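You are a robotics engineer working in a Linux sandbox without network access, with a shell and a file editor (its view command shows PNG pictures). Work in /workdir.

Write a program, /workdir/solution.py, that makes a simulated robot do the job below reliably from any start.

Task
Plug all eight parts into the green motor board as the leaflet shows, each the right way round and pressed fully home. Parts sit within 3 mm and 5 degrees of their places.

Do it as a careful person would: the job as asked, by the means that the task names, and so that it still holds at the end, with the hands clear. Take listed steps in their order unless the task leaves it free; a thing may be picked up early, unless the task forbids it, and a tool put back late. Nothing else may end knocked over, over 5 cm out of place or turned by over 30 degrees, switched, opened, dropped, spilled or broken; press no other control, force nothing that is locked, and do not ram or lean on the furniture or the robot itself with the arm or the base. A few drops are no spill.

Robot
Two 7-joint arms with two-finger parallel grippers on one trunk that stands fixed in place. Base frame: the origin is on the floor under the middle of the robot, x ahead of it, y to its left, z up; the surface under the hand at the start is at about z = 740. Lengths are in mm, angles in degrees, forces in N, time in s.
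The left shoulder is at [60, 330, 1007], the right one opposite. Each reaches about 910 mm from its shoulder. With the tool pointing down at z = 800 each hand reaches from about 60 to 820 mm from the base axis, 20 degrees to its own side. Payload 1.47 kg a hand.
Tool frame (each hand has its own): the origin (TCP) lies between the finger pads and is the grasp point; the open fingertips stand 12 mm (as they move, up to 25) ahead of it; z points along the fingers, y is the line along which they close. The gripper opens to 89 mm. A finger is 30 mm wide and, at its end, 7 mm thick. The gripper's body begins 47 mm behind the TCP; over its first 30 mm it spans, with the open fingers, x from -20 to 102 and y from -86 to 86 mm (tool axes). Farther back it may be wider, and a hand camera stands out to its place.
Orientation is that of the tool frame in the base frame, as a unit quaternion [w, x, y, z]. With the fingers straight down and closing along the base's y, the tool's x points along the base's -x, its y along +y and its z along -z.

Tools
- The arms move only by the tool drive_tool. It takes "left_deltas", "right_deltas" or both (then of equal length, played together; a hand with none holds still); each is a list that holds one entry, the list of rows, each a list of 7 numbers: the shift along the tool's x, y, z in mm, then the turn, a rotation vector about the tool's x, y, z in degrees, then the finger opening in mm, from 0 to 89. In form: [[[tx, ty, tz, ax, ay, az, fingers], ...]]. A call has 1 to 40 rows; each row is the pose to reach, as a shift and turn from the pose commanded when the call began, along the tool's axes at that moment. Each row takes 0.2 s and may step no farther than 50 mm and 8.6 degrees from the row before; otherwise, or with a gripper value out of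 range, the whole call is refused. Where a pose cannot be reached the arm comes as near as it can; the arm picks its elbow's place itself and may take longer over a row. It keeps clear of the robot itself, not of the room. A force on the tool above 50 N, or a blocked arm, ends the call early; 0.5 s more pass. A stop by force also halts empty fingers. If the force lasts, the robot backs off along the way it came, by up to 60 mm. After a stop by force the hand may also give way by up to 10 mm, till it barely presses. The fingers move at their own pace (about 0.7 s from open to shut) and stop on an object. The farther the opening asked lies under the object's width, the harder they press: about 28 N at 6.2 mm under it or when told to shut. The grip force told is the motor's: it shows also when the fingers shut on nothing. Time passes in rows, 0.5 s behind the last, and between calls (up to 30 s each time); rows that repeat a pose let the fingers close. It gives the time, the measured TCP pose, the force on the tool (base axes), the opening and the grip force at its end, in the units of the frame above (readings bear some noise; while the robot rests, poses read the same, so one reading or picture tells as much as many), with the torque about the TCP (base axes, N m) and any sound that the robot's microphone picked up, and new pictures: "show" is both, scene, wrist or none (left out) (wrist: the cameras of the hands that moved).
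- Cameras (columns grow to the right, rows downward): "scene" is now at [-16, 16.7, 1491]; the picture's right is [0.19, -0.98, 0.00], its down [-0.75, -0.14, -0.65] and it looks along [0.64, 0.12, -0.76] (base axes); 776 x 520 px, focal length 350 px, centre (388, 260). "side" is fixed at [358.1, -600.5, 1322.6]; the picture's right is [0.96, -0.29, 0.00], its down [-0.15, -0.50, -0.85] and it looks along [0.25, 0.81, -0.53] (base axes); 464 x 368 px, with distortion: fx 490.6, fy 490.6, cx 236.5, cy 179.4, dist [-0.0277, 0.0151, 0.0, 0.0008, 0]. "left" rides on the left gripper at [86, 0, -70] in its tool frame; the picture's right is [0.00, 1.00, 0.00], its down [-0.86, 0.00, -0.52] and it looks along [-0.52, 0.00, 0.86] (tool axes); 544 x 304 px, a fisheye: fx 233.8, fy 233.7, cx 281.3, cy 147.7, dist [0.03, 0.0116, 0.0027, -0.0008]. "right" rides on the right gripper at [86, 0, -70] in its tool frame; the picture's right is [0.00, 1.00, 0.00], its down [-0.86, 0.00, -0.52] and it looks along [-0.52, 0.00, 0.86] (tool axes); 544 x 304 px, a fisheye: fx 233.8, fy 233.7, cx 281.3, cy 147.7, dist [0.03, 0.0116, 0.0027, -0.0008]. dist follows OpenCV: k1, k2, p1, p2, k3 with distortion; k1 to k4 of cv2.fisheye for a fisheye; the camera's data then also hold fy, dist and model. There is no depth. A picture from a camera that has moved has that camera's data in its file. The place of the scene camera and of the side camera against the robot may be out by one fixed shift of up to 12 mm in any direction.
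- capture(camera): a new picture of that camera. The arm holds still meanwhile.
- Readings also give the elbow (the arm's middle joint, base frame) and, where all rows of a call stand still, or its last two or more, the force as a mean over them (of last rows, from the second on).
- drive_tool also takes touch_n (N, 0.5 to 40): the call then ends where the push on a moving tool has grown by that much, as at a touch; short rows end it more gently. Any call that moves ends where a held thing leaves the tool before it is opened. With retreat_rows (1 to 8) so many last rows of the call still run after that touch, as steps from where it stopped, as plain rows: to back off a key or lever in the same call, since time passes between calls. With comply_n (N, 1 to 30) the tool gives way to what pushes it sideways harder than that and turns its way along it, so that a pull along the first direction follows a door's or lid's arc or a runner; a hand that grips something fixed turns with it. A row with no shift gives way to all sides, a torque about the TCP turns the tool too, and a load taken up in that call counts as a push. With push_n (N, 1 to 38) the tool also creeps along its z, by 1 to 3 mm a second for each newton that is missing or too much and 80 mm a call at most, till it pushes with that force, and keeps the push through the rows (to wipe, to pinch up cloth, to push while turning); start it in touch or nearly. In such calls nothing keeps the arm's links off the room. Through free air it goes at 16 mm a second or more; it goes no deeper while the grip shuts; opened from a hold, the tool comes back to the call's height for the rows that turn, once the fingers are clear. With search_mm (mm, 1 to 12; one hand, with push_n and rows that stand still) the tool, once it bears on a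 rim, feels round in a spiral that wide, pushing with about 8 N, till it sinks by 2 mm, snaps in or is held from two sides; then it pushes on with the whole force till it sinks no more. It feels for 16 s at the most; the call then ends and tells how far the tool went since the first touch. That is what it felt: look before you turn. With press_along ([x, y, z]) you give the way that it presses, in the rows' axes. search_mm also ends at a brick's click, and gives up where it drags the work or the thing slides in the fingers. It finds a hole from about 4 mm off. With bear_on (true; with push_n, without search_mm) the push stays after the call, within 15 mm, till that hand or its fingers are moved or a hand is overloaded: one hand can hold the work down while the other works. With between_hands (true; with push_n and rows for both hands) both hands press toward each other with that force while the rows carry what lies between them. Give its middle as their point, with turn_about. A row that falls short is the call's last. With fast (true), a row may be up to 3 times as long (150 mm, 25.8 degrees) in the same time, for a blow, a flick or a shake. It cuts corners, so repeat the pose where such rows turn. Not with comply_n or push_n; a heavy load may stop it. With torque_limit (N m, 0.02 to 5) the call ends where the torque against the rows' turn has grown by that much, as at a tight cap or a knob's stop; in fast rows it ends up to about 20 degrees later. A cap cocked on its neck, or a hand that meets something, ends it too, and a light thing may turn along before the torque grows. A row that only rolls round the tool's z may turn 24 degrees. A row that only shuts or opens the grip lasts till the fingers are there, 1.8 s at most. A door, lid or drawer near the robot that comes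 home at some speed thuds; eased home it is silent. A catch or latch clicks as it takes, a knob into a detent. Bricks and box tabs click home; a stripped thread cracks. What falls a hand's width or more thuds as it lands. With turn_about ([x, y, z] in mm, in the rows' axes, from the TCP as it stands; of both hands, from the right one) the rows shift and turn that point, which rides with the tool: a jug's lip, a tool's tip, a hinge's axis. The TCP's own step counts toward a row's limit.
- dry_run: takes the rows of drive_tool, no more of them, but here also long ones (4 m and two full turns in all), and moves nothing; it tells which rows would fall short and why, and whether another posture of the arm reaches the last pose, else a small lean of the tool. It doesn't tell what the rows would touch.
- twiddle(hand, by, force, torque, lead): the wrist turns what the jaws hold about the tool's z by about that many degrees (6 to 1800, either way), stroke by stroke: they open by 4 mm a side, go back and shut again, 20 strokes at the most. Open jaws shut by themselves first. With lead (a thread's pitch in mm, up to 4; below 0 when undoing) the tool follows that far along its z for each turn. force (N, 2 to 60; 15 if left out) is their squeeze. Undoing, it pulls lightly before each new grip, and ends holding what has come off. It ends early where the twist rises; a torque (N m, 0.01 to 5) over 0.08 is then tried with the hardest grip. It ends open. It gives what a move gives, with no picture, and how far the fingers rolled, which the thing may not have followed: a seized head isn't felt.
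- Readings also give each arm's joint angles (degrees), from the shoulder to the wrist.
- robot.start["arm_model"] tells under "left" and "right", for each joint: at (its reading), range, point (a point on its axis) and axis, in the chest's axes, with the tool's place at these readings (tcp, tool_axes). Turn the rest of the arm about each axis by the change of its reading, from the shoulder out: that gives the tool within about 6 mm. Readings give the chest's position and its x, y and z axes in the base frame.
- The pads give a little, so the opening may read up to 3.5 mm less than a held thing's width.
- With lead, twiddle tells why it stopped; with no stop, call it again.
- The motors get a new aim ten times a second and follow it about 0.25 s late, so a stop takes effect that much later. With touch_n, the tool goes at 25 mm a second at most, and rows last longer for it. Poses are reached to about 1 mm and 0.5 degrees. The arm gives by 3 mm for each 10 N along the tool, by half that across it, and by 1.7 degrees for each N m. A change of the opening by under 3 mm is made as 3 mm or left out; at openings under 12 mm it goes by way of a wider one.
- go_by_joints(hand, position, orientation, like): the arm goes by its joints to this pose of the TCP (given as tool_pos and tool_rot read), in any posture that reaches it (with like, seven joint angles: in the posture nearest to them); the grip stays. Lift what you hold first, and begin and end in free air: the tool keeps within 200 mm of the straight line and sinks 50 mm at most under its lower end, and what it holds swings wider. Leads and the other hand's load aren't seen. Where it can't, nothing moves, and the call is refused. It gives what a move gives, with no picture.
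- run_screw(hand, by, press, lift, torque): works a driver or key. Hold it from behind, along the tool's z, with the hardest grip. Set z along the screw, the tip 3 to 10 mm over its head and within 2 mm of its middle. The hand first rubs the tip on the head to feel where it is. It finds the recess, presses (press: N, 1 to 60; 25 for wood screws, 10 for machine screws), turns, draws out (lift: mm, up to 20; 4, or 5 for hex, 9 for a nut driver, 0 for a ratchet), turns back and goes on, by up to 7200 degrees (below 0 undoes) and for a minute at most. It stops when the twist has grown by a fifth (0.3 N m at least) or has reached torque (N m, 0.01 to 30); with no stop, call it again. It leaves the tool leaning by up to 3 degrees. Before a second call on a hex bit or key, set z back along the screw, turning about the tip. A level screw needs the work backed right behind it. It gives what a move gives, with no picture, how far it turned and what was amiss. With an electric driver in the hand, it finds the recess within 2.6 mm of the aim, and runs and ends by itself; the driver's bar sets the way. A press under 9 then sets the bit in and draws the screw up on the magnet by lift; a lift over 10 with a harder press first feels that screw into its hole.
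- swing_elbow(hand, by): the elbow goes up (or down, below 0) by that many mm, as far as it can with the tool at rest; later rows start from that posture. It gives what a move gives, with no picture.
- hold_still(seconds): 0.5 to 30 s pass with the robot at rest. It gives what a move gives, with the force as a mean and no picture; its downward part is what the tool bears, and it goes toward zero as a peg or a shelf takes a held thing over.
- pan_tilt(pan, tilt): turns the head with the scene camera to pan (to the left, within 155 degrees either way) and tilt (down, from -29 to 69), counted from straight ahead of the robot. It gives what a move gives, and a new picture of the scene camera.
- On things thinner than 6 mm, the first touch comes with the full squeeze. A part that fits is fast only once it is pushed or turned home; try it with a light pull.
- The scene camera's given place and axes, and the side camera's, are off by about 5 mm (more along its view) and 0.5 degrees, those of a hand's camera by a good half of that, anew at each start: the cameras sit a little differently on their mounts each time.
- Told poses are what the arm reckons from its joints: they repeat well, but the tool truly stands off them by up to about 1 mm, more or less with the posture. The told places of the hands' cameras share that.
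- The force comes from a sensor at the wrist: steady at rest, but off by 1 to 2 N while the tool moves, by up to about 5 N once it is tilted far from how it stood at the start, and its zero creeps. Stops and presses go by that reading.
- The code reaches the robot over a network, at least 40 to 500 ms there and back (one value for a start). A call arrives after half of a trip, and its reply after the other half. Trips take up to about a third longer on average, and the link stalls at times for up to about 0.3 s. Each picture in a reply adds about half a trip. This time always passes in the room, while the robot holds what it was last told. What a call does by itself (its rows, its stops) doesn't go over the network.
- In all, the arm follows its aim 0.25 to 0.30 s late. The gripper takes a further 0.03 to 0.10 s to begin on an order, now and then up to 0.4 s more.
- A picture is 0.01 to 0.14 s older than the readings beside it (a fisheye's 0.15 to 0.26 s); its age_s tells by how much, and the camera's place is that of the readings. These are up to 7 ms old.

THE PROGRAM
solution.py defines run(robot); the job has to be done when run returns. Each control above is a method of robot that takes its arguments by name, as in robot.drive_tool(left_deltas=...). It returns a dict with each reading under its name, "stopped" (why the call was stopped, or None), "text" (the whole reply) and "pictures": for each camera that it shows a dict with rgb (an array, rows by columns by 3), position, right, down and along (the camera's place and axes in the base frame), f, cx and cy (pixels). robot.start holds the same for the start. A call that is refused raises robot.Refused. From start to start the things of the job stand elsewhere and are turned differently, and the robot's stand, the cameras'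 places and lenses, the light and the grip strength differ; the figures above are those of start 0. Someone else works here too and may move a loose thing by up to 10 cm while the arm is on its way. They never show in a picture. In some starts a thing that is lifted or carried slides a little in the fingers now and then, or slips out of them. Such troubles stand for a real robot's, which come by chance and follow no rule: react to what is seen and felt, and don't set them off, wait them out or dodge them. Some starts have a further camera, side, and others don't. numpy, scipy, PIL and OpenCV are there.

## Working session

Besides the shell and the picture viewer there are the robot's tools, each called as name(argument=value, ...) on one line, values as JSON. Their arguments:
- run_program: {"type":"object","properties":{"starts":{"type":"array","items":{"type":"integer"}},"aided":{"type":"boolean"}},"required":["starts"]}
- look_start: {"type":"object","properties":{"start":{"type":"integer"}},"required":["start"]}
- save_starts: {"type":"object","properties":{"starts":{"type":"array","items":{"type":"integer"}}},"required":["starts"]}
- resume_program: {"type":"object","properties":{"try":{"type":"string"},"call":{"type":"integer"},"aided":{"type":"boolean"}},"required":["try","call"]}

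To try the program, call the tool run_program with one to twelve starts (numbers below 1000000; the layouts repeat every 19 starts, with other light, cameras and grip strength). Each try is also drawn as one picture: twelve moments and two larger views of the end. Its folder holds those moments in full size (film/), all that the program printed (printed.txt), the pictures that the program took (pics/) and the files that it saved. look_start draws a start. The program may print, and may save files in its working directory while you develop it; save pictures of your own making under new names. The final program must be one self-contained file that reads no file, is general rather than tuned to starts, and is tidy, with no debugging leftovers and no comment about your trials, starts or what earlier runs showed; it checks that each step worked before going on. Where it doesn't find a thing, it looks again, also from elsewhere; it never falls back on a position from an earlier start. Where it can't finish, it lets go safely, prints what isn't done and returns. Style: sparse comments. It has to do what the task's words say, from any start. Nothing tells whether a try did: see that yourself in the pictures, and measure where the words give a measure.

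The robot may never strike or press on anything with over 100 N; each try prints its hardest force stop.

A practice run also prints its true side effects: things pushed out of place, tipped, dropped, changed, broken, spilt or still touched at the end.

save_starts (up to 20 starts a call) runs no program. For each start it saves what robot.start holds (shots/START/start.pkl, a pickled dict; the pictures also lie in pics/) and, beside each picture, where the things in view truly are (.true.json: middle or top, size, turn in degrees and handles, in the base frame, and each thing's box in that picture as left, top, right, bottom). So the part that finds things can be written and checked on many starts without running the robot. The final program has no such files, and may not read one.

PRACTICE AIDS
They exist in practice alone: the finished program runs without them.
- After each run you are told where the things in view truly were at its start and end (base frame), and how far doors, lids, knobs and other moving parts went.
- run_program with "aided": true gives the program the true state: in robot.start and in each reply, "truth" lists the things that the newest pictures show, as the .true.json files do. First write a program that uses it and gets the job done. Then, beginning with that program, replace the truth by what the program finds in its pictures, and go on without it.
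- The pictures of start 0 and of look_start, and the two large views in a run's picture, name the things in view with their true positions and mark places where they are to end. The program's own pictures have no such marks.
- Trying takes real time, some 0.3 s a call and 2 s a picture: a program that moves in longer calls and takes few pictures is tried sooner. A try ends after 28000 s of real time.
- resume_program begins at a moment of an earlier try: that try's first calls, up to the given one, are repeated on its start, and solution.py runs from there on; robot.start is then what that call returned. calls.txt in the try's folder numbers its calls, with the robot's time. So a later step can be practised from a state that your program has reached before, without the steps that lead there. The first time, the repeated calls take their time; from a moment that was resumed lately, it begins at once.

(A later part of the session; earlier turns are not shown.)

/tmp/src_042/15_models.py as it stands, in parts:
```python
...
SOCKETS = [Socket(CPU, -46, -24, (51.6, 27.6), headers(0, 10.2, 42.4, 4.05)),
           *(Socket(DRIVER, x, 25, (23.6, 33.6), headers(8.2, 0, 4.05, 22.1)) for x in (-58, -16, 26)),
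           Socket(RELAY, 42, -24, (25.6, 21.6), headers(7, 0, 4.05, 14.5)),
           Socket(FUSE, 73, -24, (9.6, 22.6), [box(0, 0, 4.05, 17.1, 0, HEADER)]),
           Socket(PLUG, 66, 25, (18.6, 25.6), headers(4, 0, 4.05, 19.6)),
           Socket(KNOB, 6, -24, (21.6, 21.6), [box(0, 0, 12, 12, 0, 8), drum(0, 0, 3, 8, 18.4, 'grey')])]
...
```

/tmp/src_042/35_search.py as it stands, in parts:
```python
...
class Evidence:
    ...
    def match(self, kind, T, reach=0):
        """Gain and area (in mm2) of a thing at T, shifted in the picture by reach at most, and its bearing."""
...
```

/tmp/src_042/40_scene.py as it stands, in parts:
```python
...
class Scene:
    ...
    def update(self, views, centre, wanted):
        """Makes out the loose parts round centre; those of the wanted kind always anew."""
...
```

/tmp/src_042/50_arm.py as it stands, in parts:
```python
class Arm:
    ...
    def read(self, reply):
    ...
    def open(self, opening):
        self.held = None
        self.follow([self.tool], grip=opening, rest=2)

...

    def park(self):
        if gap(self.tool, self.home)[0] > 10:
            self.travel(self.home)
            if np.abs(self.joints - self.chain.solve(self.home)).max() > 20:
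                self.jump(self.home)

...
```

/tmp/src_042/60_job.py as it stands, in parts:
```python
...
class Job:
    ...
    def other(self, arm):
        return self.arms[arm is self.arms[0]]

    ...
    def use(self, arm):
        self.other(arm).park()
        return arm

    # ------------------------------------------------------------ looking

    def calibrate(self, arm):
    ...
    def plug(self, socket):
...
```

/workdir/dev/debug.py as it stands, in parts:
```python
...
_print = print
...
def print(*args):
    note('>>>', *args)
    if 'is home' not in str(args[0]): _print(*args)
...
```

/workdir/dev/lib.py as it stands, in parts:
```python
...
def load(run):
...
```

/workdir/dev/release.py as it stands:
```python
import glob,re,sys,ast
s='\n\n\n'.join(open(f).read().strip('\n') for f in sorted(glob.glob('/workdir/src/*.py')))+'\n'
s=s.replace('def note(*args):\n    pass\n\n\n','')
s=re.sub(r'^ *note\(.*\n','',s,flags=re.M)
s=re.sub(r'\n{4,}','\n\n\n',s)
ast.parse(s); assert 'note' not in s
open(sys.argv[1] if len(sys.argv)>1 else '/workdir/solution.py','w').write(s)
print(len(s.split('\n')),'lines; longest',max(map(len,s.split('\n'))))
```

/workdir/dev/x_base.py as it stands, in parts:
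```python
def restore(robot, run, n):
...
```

View /workdir/v/knob_check.png

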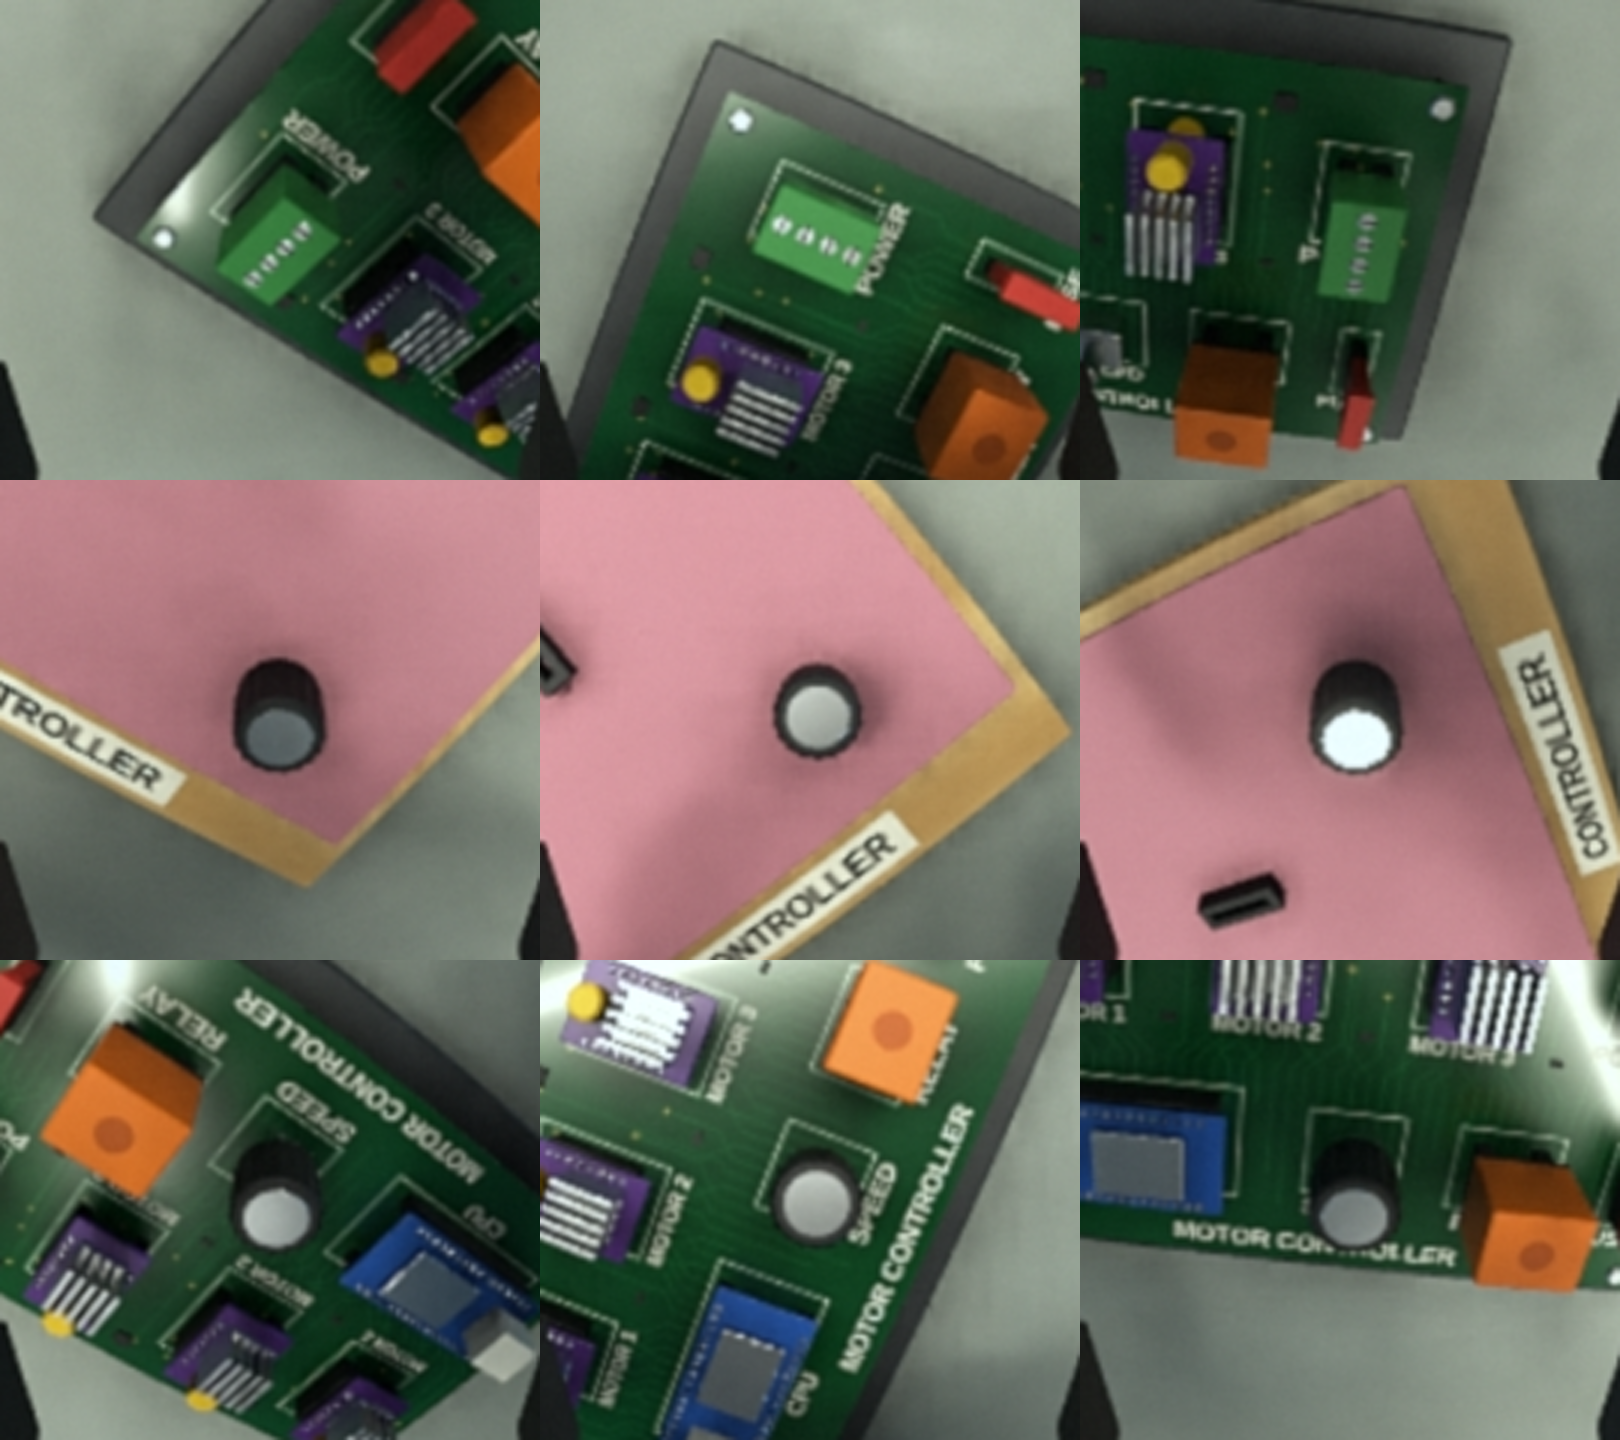

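View /workdir/start0/pics/000_scene.png

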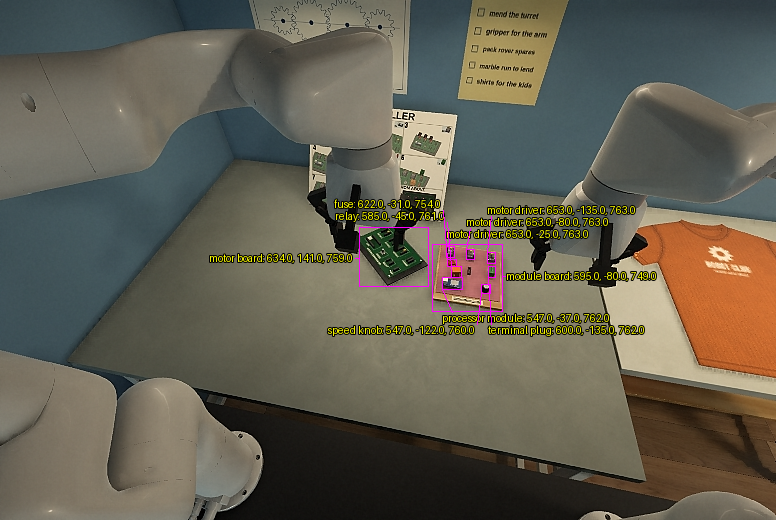

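```bash
cd /workdir && python3 - <<'E'
import pickle,glob,re,numpy as np
s=pickle.load(open('shots/0/start.pkl','rb'))
rng={k[0]:np.array(s['arm_model'][k]['range']) for k in ('left','right')}
print(rng['l'].tolist(), rng['r'].tolist())
for f in sorted(glob.glob('runs/*/moves.txt'))[-75:]:
    ends=[];n=0;far=0
    for l in open(f):
        m=re.match(r'\s*(\d+) (.) .* q \[([^\]]*)\]',l)
        if not m: continue
        q=np.array(m[3].split(),float); r=rng[m[2]]; n+=1
        near=np.minimum(q-r[:,0],r[:,1]-q)
        far+=abs(q[2])>60
        if near.min()<4: ends.append((int(m[1]),m[2],int(near.argmin())+1))
    print(f.split('/')[1],n,'roll>60:',far,'ends',len(ends),ends[:6])
E
grep -h -B3 -A3 "held up" runs/033_start87/notes.txt runs/04[01]_start1*/notes.txt | cut -c1-200; cat runs/045_start150/printed.txt
```

```text
[[-175.0, 175.0], [-116.0, 118.0], [-175.0, 175.0], [-3.0, 181.0], [-175.0, 175.0], [-95.0, 178.0], [-175.0, 175.0]] [[-175.0, 175.0], [-116.0, 118.0], [-175.0, 175.0], [-3.0, 181.0], [-175.0, 175.0], [-95.0, 178.0], [-175.0, 175.0]]
028_start65 628 roll>60: 192 ends 0 []
028_start66 538 roll>60: 0 ends 0 []
028_start67 640 roll>60: 46 ends 2 [(482, 'r', 4), (483, 'r', 4)]
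028_start68 655 roll>60: 10 ends 0 []
029_start65 1 roll>60: 0 ends 0 []
030_start65 1 roll>60: 0 ends 0 []
031_start65 1 roll>60: 0 ends 0 []
032_start65 1 roll>60: 0 ends 0 []
033_start65 612 roll>60: 4 ends 0 []
033_start69 590 roll>60: 46 ends 0 []
033_start70 554 roll>60: 5 ends 0 []
033_start71 666 roll>60: 1 ends 0 []
033_start72 653 roll>60: 52 ends 0 []
033_start73 588 roll>60: 3 ends 0 []
033_start74 534 roll>60: 1 ends 0 []
033_start75 638 roll>60: 3 ends 0 []
033_start76 612 roll>60: 6 ends 0 []
033_start77 609 roll>60: 48 ends 0 []
033_start86 664 roll>60: 9 ends 1 [(506, 'r', 5)]
033_start87 885 roll>60: 46 ends 6 [(416, 'l', 7), (417, 'l', 7), (418, 'l', 7), (419, 'l', 6), (420, 'l', 6), (421, 'l', 6)]
034_start71 541 roll>60: 50 ends 0 []
034_start72 541 roll>60: 29 ends 0 []
034_start78 403 roll>60: 8 ends 0 []
034_start79 574 roll>60: 5 ends 0 []
034_start80 571 roll>60: 1 ends 0 []
034_start81 664 roll>60: 17 ends 0 []
034_start82 538 roll>60: 22 ends 0 []
034_start83 541 roll>60: 143 ends 0 []
034_start84 546 roll>60: 1 ends 0 []
034_start85 568 roll>60: 0 ends 0 []
034_start88 582 roll>60: 59 ends 0 []
034_start94 645 roll>60: 9 ends 0 []
035_start78 156 roll>60: 17 ends 0 []
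036_start100 608 roll>60: 5 ends 0 []
036_start101 525 roll>60: 3 ends 0 []
036_start102 565 roll>60: 139 ends 0 []
036_start103 536 roll>60: 1 ends 0 []
036_start104 525 roll>60: 0 ends 0 []
036_start105 803 roll>60: 17 ends 1 [(654, 'r', 5)]
036_start106 658 roll>60: 59 ends 0 []
036_start107 988 roll>60: 106 ends 0 []
036_start108 795 roll>60: 10 ends 0 []
036_start109 540 roll>60: 33 ends 0 []
036_start110 565 roll>60: 2 ends 0 []
036_start111 634 roll>60: 4 ends 0 []
037_start107 148 roll>60: 3 ends 0 []
038_start107 176 roll>60: 25 ends 0 []
039_start107 138 roll>60: 20 ends 6 [(76, 'l', 7), (77, 'l', 7), (78, 'l', 6), (79, 'l', 6), (80, 'l', 6), (81, 'l', 6)]
040_start107 300 roll>60: 34 ends 6 [(189, 'l', 7), (190, 'l', 7), (191, 'l', 6), (192, 'l', 6), (193, 'l', 6), (194, 'l', 7)]
041_start112 448 roll>60: 1 ends 0 []
041_start113 622 roll>60: 5 ends 0 []
041_start114 485 roll>60: 6 ends 0 []
041_start115 563 roll>60: 28 ends 0 []
041_start116 485 roll>60: 51 ends 0 []
041_start117 508 roll>60: 8 ends 0 []
041_start118 603 roll>60: 37 ends 0 []
041_start119 550 roll>60: 5 ends 0 []
041_start120 438 roll>60: 4 ends 0 []
041_start121 472 roll>60: 118 ends 0 []
041_start122 676 roll>60: 27 ends 1 [(401, 'r', 5)]
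041_start123 446 roll>60: 5 ends 0 []
042_start124 649 roll>60: 10 ends 2 [(508, 'r', 5), (509, 'r', 5)]
042_start125 564 roll>60: 8 ends 0 []
042_start126 600 roll>60: 32 ends 0 []
042_start127 487 roll>60: 3 ends 0 []
042_start128 513 roll>60: 2 ends 0 []
042_start129 457 roll>60: 29 ends 0 []
042_start130 640 roll>60: 11 ends 0 []
042_start131 425 roll>60: 1 ends 0 []
042_start132 567 roll>60: 3 ends 0 []
042_start133 708 roll>60: 15 ends 1 [(571, 'l', 7)]
042_start134 414 roll>60: 20 ends 0 []
042_start135 492 roll>60: 51 ends 0 []
044_start146 69 roll>60: 0 ends 0 []
046_start155 524 roll>60: 4 ends 0 []
408  89 SOUND heard: thud
408  89 >>> Trying again: the motor driver slipped out.
413  89 jump right [ 370. -470.  940.] [-136.   49.  123.  142.  -41.   75.   11.]
419  89 >>> Trying again: the left hand was held up.
422  89 jump left [370. 470. 940.] [ -90.   55.  104.  121.  126.  -83. -147.]
433  93 examine left motor driver ([ 514.  -154.5  749.4] 179.73 0.89)
433  93 plans ((-inf left insert) (-0.20 left set_down) (0.40 left pass_over) (-inf right insert) (-0.20 right set_down) (0.86 right pass_over))
--
178  54 jump right [ 370. -470.  940.] [-140.   44.  125.  142.  -37.   71.    7.]
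180  55     true-in-hand [ 0.5 -0.4 -0.2] tilt 44 52
180  55 hold [ 0.1 -0.5] 0.50 58 free [ 0.6 -0.6  0.   4.8  1.9  0. ] 0.49 18.10
192  57 >>> Trying again: the left hand was held up.
195  57 jump left [370. 470. 940.] [ -91.   56.  105.  122.  126.  -83. -146.]
205  61 examine left speed knob None
206  61 jump left [370. 470. 940.] [-58. -27.  31. 144.  16.  62. -38.]
--
333  75 grasp 17.60 18.00 None [ 0.3 -0.4  0.3 -0.3 -0.2  0.1]
337  75 STOP stopped in row 1 (right hand): the held thing left the tool; the commanded pose is now the measured one
337  75 SOUND heard: thud
337  75 >>> Trying again: the left hand was held up.
341  75 >>> While clearing the hands: the relay slipped out.
342  75 jump left [370. 470. 940.] [-137.   48.  123.  142.  -40.   74.   11.]
350  78 examine left relay None
1: the processor module is home.
2: the motor driver is home.
3: the motor driver is home.
4: the motor driver is home.
Trying again: the relay slipped out.
5: the relay is home.
6: the fuse is home.
Trying again: the left hand was held up.
While clearing the hands: the terminal plug slipped out.
Trying again: the terminal plug slipped out.
7: the terminal plug is home.
8: the speed knob is home.
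All eight parts are home.
```

```bash
cd /workdir && cat > solution.py <<'E'
def run(robot):
    s = robot.start
    print('\n'.join(l for l in s.get('text','').split('\n') if l.startswith(('left_tool','left_joint','left hand','clock','stopped'))))
E
```

```text
(no output)
```

resume_program(try="045_start155", call=495)

```text
start 155: the program ran to its end; ended at 1018 s after 0 calls; force stops 0; side effects: none; picture: runs/048_start155/film.png
truly, at the start (base frame, mm): motor board middle [637.0, 213.0, 759.0], turned -36.0 degrees; processor module middle [597.0, -37.0, 762.0], turned -90.0 degrees; motor driver middle [703.0, -25.0, 763.0], turned -90.0 degrees; motor driver middle [703.0, -80.0, 763.0], turned -90.0 degrees; motor driver middle [703.0, -135.0, 763.0], turned -90.0 degrees; relay middle [650.0, -25.0, 767.0], turned -90.0 degrees; fuse middle [650.0, -80.0, 762.0], turned -90.0 degrees; terminal plug middle [650.0, -135.0, 762.0], turned -90.0 degrees; speed knob middle [597.0, -122.0, 760.0], turned -90.0 degrees; module board middle [645.0, -80.0, 749.0], turned -90.0 degrees
truly, at the end (base frame, mm): motor board middle [638.0, 213.0, 759.0], turned -36.0 degrees; processor module middle [586.0, 221.0, 770.0], turned -36.0 degrees; motor driver middle [673.0, 218.0, 771.0], turned -36.0 degrees; motor driver middle [639.0, 243.0, 771.0], turned -36.0 degrees; motor driver middle [606.0, 267.0, 771.0], turned -36.0 degrees; relay middle [657.0, 169.0, 775.0], turned -36.0 degrees; fuse middle [682.0, 150.0, 770.0], turned -37.0 degrees; terminal plug middle [706.0, 194.0, 771.0], turned -36.0 degrees; speed knob middle [597.0, -122.0, 760.0], turned -90.0 degrees; controller leaflet middle [917.0, 141.0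, 873.0], turned -95.0 degrees; module board middle [645.0, -80.0, 749.0], turned -90.0 degrees
clock: 1017.6
left_tool_pos: [700.1, 184.7, 826.9]
left_tool_rot: [0.0, 0.853, 0.522, 0.002]
left_joint angles: [163.6, -55.5, -132.5, 72.8, -41.0, 68.6, 95.8]
```

resume_program(try="045_start155", call=497)

```text
start 155: the program ran to its end; ended at 1029 s after 0 calls; force stops 0; side effects: none; picture: runs/049_start155/film.png
truly, at the start (base frame, mm): motor board middle [637.0, 213.0, 759.0], turned -36.0 degrees; processor module middle [597.0, -37.0, 762.0], turned -90.0 degrees; motor driver middle [703.0, -25.0, 763.0], turned -90.0 degrees; motor driver middle [703.0, -80.0, 763.0], turned -90.0 degrees; motor driver middle [703.0, -135.0, 763.0], turned -90.0 degrees; relay middle [650.0, -25.0, 767.0], turned -90.0 degrees; fuse middle [650.0, -80.0, 762.0], turned -90.0 degrees; terminal plug middle [650.0, -135.0, 762.0], turned -90.0 degrees; speed knob middle [597.0, -122.0, 760.0], turned -90.0 degrees; module board middle [645.0, -80.0, 749.0], turned -90.0 degrees
truly, at the end (base frame, mm): motor board middle [638.0, 213.0, 759.0], turned -36.0 degrees; processor module middle [586.0, 221.0, 770.0], turned -36.0 degrees; motor driver middle [673.0, 218.0, 771.0], turned -36.0 degrees; motor driver middle [639.0, 243.0, 771.0], turned -36.0 degrees; motor driver middle [606.0, 267.0, 771.0], turned -36.0 degrees; relay middle [657.0, 169.0, 775.0], turned -36.0 degrees; fuse middle [682.0, 150.0, 770.0], turned -37.0 degrees; terminal plug middle [706.0, 194.0, 771.0], turned -36.0 degrees; speed knob middle [597.0, -122.0, 760.0], turned -90.0 degrees; module board middle [645.0, -80.0, 749.0], turned -90.0 degrees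; controller leaflet middle [917.0, 141.0, 873.0], turned -95.0 degrees
clock: 1028.5
left_tool_pos: [626.2, -25.0, 830.7]
left_tool_rot: [0.001, 0.926, 0.377, -0.001]
left_joint angles: [175.4, -80.7, -92.2, 64.9, -80.6, 91.9, 104.7]
left hand out of reach, approached as far as the arm can: row 1 (row 1: joint 1 at its end (1 is at the shoulder); short by 8.0 mm and 0.0 degrees)
```

resume_program(try="045_start155", call=498)

```text
start 155: the program ran to its end; ended at 1029 s after 0 calls; force stops 0; side effects: none; picture: runs/050_start155/film.png
truly, at the start (base frame, mm): motor board middle [637.0, 213.0, 759.0], turned -36.0 degrees; processor module middle [597.0, -37.0, 762.0], turned -90.0 degrees; motor driver middle [703.0, -25.0, 763.0], turned -90.0 degrees; motor driver middle [703.0, -80.0, 763.0], turned -90.0 degrees; motor driver middle [703.0, -135.0, 763.0], turned -90.0 degrees; relay middle [650.0, -25.0, 767.0], turned -90.0 degrees; fuse middle [650.0, -80.0, 762.0], turned -90.0 degrees; terminal plug middle [650.0, -135.0, 762.0], turned -90.0 degrees; speed knob middle [597.0, -122.0, 760.0], turned -90.0 degrees; module board middle [645.0, -80.0, 749.0], turned -90.0 degrees
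truly, at the end (base frame, mm): motor board middle [638.0, 213.0, 759.0], turned -36.0 degrees; processor module middle [586.0, 221.0, 770.0], turned -36.0 degrees; motor driver middle [673.0, 218.0, 771.0], turned -36.0 degrees; motor driver middle [639.0, 243.0, 771.0], turned -36.0 degrees; motor driver middle [606.0, 267.0, 771.0], turned -36.0 degrees; relay middle [657.0, 169.0, 775.0], turned -36.0 degrees; fuse middle [682.0, 150.0, 770.0], turned -37.0 degrees; terminal plug middle [706.0, 194.0, 771.0], turned -36.0 degrees; speed knob middle [597.0, -122.0, 760.0], turned -90.0 degrees; module board middle [645.0, -80.0, 749.0], turned -90.0 degrees; controller leaflet middle [917.0, 141.0, 873.0], turned -95.0 degrees
clock: 1029.4
left_tool_pos: [626.6, -23.3, 842.0]
left_tool_rot: [0.001, 0.924, 0.382, -0.001]
left_joint angles: [175.4, -79.7, -91.7, 64.4, -79.9, 92.8, 104.9]
left hand out of reach, approached as far as the arm can: row 1 (row 1: joint 1 at its end (1 is at the shoulder); short by 12.0 mm and 0.0 degrees)
```

```bash
cd /workdir && cp /tmp/solution_043.py solution.py; python3 - <<'E'
import glob,re,numpy as np
tot=0;H={t:0 for t in (100,120,140,150,160)};runs={t:0 for t in H}
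for f in sorted(glob.glob('runs/*/moves.txt'))[-75:]:
    Q=[]
    for l in open(f):
        m=re.match(r'\s*(\d+) (.) .* q \[([^\]]*)\]',l)
        if m: Q.append(np.array(m[3].split(),float))
    if len(Q)<300: continue
    Q=np.array(Q); tot+=1
    for t in H: H[t]+=(abs(Q[:,0])>t).sum(); runs[t]+=(abs(Q[:,0])>t).any()
    print(f.split('/')[1],'max|q|',abs(Q).max(0).astype(int),'j2<-40:',(Q[:,1]<-40).sum(),'j1>120:',(abs(Q[:,0])>120).sum())
print(tot,H,runs)
E
```

```text
028_start65 max|q| [154  68 149 152  64  82 128] j2<-40: 105 j1>120: 29
028_start66 max|q| [ 67  74  53 152  48  79 106] j2<-40: 0 j1>120: 0
028_start67 max|q| [146  73 155 180 144  83 107] j2<-40: 0 j1>120: 6
028_start68 max|q| [138  76 124 155  97  83 145] j2<-40: 0 j1>120: 1
033_start65 max|q| [139  67 124 158 151  78 148] j2<-40: 0 j1>120: 2
033_start69 max|q| [154  77 135 156  60  87 138] j2<-40: 2 j1>120: 5
033_start70 max|q| [146  78 142 154 108  80 139] j2<-40: 0 j1>120: 2
033_start71 max|q| [140  68 125 152  83  80 147] j2<-40: 0 j1>120: 1
033_start72 max|q| [144  74 152 153 108 120 147] j2<-40: 10 j1>120: 7
033_start73 max|q| [139  73 124 161 140  82 151] j2<-40: 0 j1>120: 1
033_start74 max|q| [134  74 122 156  56  84 108] j2<-40: 0 j1>120: 1
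033_start75 max|q| [138  81 124 152  60  80 140] j2<-40: 0 j1>120: 1
033_start76 max|q| [139  70 124 152 102  80 149] j2<-40: 0 j1>120: 1
033_start77 max|q| [143  75 144 152 118  84 158] j2<-40: 0 j1>120: 2
033_start86 max|q| [145  74 128 158 175  84 151] j2<-40: 0 j1>120: 3
033_start87 max|q| [155  84 135 154 166  96 176] j2<-40: 0 j1>120: 7
034_start71 max|q| [139  68 124 152  83  81 147] j2<-40: 0 j1>120: 2
034_start72 max|q| [ 66  73  68 153  90  82 144] j2<-40: 0 j1>120: 0
034_start78 max|q| [147  74 130 152  60  82 124] j2<-40: 0 j1>120: 5
034_start79 max|q| [131  73 120 152  58  82 156] j2<-40: 0 j1>120: 1
034_start80 max|q| [139  70 124 152  82  80 137] j2<-40: 0 j1>120: 1
034_start81 max|q| [153  75 140 152  82  81 152] j2<-40: 0 j1>120: 5
034_start82 max|q| [151  72 132 157 109  82 150] j2<-40: 0 j1>120: 2
034_start83 max|q| [140  68 125 159 154  79 130] j2<-40: 0 j1>120: 1
034_start84 max|q| [139  64 124 159 151  74 158] j2<-40: 0 j1>120: 1
034_start85 max|q| [ 60  70  53 152  46  80 124] j2<-40: 0 j1>120: 0
034_start88 max|q| [154  77 135 155  65  86 138] j2<-40: 2 j1>120: 5
034_start94 max|q| [138  74 123 159 158  82 140] j2<-40: 0 j1>120: 1
036_start100 max|q| [139  74 124 152  82  81 153] j2<-40: 0 j1>120: 1
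036_start101 max|q| [139  72 124 154 110  81 150] j2<-40: 0 j1>120: 1
036_start102 max|q| [142  69 126 159 154  79 130] j2<-40: 0 j1>120: 1
036_start103 max|q| [140  66 124 159 150  76 110] j2<-40: 0 j1>120: 1
036_start104 max|q| [ 68  69  58 152  47  79 116] j2<-40: 0 j1>120: 0
036_start105 max|q| [148  76 130 158 175  82 151] j2<-40: 0 j1>120: 4
036_start106 max|q| [138  75 124 156 142  84 110] j2<-40: 45 j1>120: 1
036_start107 max|q| [153  74 140 171 134  84 130] j2<-40: 6 j1>120: 6
036_start108 max|q| [141  73 126 161 140  80 158] j2<-40: 1 j1>120: 2
036_start109 max|q| [140  69 124 152  83  81 147] j2<-40: 0 j1>120: 1
036_start110 max|q| [140  73 125 152  90  83 143] j2<-40: 0 j1>120: 1
036_start111 max|q| [141  73 125 161 141  97 152] j2<-40: 2 j1>120: 1
040_start107 max|q| [154  83 135 159 164 118 176] j2<-40: 0 j1>120: 6
041_start112 max|q| [134  74 122 156  58  84 108] j2<-40: 0 j1>120: 1
041_start113 max|q| [139  72 123 158 153  95 142] j2<-40: 0 j1>120: 1
041_start114 max|q| [138  71 124 152 102  80 148] j2<-40: 0 j1>120: 1
041_start115 max|q| [142  71 126 163 132  81 132] j2<-40: 0 j1>120: 2
041_start116 max|q| [142  74 150 161 168  83 126] j2<-40: 35 j1>120: 2
041_start117 max|q| [139  74 124 152  60  84 107] j2<-40: 0 j1>120: 3
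041_start118 max|q| [142  69 155 175 146  79 138] j2<-40: 2 j1>120: 5
041_start119 max|q| [133  74 121 152  83  81 153] j2<-40: 0 j1>120: 1
041_start120 max|q| [139  71 124 153 110  81 150] j2<-40: 0 j1>120: 1
041_start121 max|q| [140  69 125 160 151  81 131] j2<-40: 0 j1>120: 1
041_start122 max|q| [141  72 138 166 175  86 157] j2<-40: 0 j1>120: 3
041_start123 max|q| [ 66  69  64 152  55  79 126] j2<-40: 0 j1>120: 0
042_start124 max|q| [144  76 128 158 176  86 151] j2<-40: 1 j1>120: 3
042_start125 max|q| [154  74 135 152 150  82 118] j2<-40: 0 j1>120: 2
042_start126 max|q| [154  73 135 155 100  94 144] j2<-40: 2 j1>120: 5
042_start127 max|q| [140  76 125 159 128  80 122] j2<-40: 1 j1>120: 1
042_start128 max|q| [ 55  70  64 152  83  80 138] j2<-40: 0 j1>120: 0
042_start129 max|q| [133  73 122 153  89  82 143] j2<-40: 0 j1>120: 1
042_start130 max|q| [144  72 128 161 138  82 150] j2<-40: 2 j1>120: 3
042_start131 max|q| [134  73 122 156  59  83 108] j2<-40: 0 j1>120: 1
042_start132 max|q| [138  73 124 152  59  80 144] j2<-40: 0 j1>120: 1
042_start133 max|q| [140  72 125 167 131  97 174] j2<-40: 5 j1>120: 1
042_start134 max|q| [ 54  74  67 152  93  82 130] j2<-40: 0 j1>120: 0
042_start135 max|q| [140  73 146 161 164  82 126] j2<-40: 38 j1>120: 2
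046_start155 max|q| [131  75 121 152  59  84 106] j2<-40: 0 j1>120: 1
66 {100: np.int64(320), 120: np.int64(161), 140: np.int64(56), 150: np.int64(16), 160: np.int64(0)} {100: np.int64(59), 120: np.int64(59), 140: np.int64(26), 150: np.int64(10), 160: np.int64(0)}
```

```bash
cd /workdir && python3 - <<'E'
p='src/50_arm.py'; s=open(p).read()
s=s.replace('''    def park(self):
''','''    def wound(self):
        """Whether the shoulder has turned close to an end of its range."""
        return not self.chain.lo[0] + 50 < self.joints[0] < self.chain.hi[0] - 50

    def park(self):
''',1); open(p,'w').write(s)
p='src/60_job.py'; s=open(p).read()
s=s.replace('''        self.other(arm).park()
        return arm
''','''        self.other(arm).park()
        if arm.wound() and not arm.held:
            arm.park()
        return arm
''',1); open(p,'w').write(s)
import pickle
d=pickle.load(open('runs/046_start155/log.pkl','rb'))
for i,e in enumerate(d['log']):
    if len(e['filled'])>=6: print(i+1,e['side'],e['filled'],[n for n,_ in e['loose']])
E
cat dev/x_base.py > dev/x_wound.py; cat >> dev/x_wound.py <<'E'
def _work(self):
    d = pickle.load(open('/workdir/runs/046_start155/log.pkl', 'rb'))
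    n = next(i + 1 for i, e in enumerate(d['log']) if len(e['filled']) == 7)
    self.__dict__.update(restore(self.robot, '046_start155', n).__dict__)
    _print('joints', self.arms[0].joints, 'wound', self.arms[0].wound())
    _print(self.plug(SOCKETS[7]))
Job.work = _work
_init2 = Job.__init__
def _i(self, robot):
    s0 = pickle.load(open('/workdir/shots/0/start.pkl', 'rb'))
    for k in ('arm_model', 'chest position', 'chest axes'): robot.start.setdefault(k, s0[k])
    _init2(self, robot)
Job.__init__ = _i
E
dev/mk.sh dev/x_wound.py; diff -r src /tmp/src_042
```

```text
87 left [0, 1, 2, 3, 4, 5] ['speed knob', 'terminal plug']
88 left [0, 1, 2, 3, 4, 5] ['speed knob', 'terminal plug']
89 left [0, 1, 2, 3, 4, 5] ['speed knob', 'terminal plug']
90 left [0, 1, 2, 3, 4, 5] ['speed knob', 'terminal plug']
91 left [0, 1, 2, 3, 4, 5] ['speed knob']
92 left [0, 1, 2, 3, 4, 5] ['speed knob']
93 left [0, 1, 2, 3, 4, 5] ['speed knob']
94 left [0, 1, 2, 3, 4, 5] ['speed knob']
95 left [0, 1, 2, 3, 4, 5] ['speed knob']
96 left [0, 1, 2, 3, 4, 5] ['speed knob']
97 left [0, 1, 2, 3, 4, 5, 6] ['speed knob']
98 left [0, 1, 2, 3, 4, 5, 6] ['speed knob']
99 left [0, 1, 2, 3, 4, 5, 6] ['speed knob']
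100 left [0, 1, 2, 3, 4, 5, 6] ['speed knob']
101 left [0, 1, 2, 3, 4, 5, 6] []
102 left [0, 1, 2, 3, 4, 5, 6] []
103 left [0, 1, 2, 3, 4, 5, 6] []
104 left [0, 1, 2, 3, 4, 5, 6] []
105 left [0, 1, 2, 3, 4, 5, 6] []
106 left [0, 1, 2, 3, 4, 5, 6] []
107 left [0, 1, 2, 3, 4, 5, 6] []
diff -r src/50_arm.py /tmp/src_042/50_arm.py
147,150d146
<     def wound(self):
<         """Whether the shoulder has turned close to an end of its range."""
<         return not self.chain.lo[0] + 50 < self.joints[0] < self.chain.hi[0] - 50
< 
diff -r src/60_job.py /tmp/src_042/60_job.py
27,28d26
<         if arm.wound() and not arm.held:
<             arm.park()
```

resume_program(try="045_start155", call=495)

```text
start 155: the program ran to its end; ended at 1138 s after 58 calls; force stops 0; side effects: none; picture: runs/051_start155/film.png
truly, at the start (base frame, mm): motor board middle [637.0, 213.0, 759.0], turned -36.0 degrees; processor module middle [597.0, -37.0, 762.0], turned -90.0 degrees; motor driver middle [703.0, -25.0, 763.0], turned -90.0 degrees; motor driver middle [703.0, -80.0, 763.0], turned -90.0 degrees; motor driver middle [703.0, -135.0, 763.0], turned -90.0 degrees; relay middle [650.0, -25.0, 767.0], turned -90.0 degrees; fuse middle [650.0, -80.0, 762.0], turned -90.0 degrees; terminal plug middle [650.0, -135.0, 762.0], turned -90.0 degrees; speed knob middle [597.0, -122.0, 760.0], turned -90.0 degrees; module board middle [645.0, -80.0, 749.0], turned -90.0 degrees
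truly, at the end (base frame, mm): motor board middle [638.0, 213.0, 759.0], turned -36.0 degrees; processor module middle [586.0, 221.0, 770.0], turned -36.0 degrees; motor driver middle [673.0, 218.0, 771.0], turned -36.0 degrees; motor driver middle [639.0, 243.0, 771.0], turned -36.0 degrees; motor driver middle [606.0, 267.0, 771.0], turned -36.0 degrees; relay middle [657.0, 169.0, 775.0], turned -36.0 degrees; fuse middle [682.0, 150.0, 770.0], turned -37.0 degrees; terminal plug middle [706.0, 194.0, 771.0], turned -36.0 degrees; speed knob middle [628.0, 190.0, 775.0], turned -64.0 degrees
joints [ 163.6  -55.5 -132.5   72.8  -41.    68.6   95.8] wound True
seat speed knob False 17
True
All eight parts are home.
filled 8 calls 58 pics 11 cpu 17
```

```bash
cd /workdir && python3 dev/release.py && diff solution.py /tmp/solution_043.py; cp solution.py /tmp/solution_052.py; cp -r src /tmp/src_052; grep -nE "open\(|pickle|truth|note\(" solution.py | grep -v "arm.open\|def open\|giver.open"
```

```text
1855 lines; longest 120
1162,1165d1161
<     def wound(self):
<         """Whether the shoulder has turned close to an end of its range."""
<         return not self.chain.lo[0] + 50 < self.joints[0] < self.chain.hi[0] - 50
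< 
1346,1347d1341
<         if arm.wound() and not arm.held:
<             arm.park()
```

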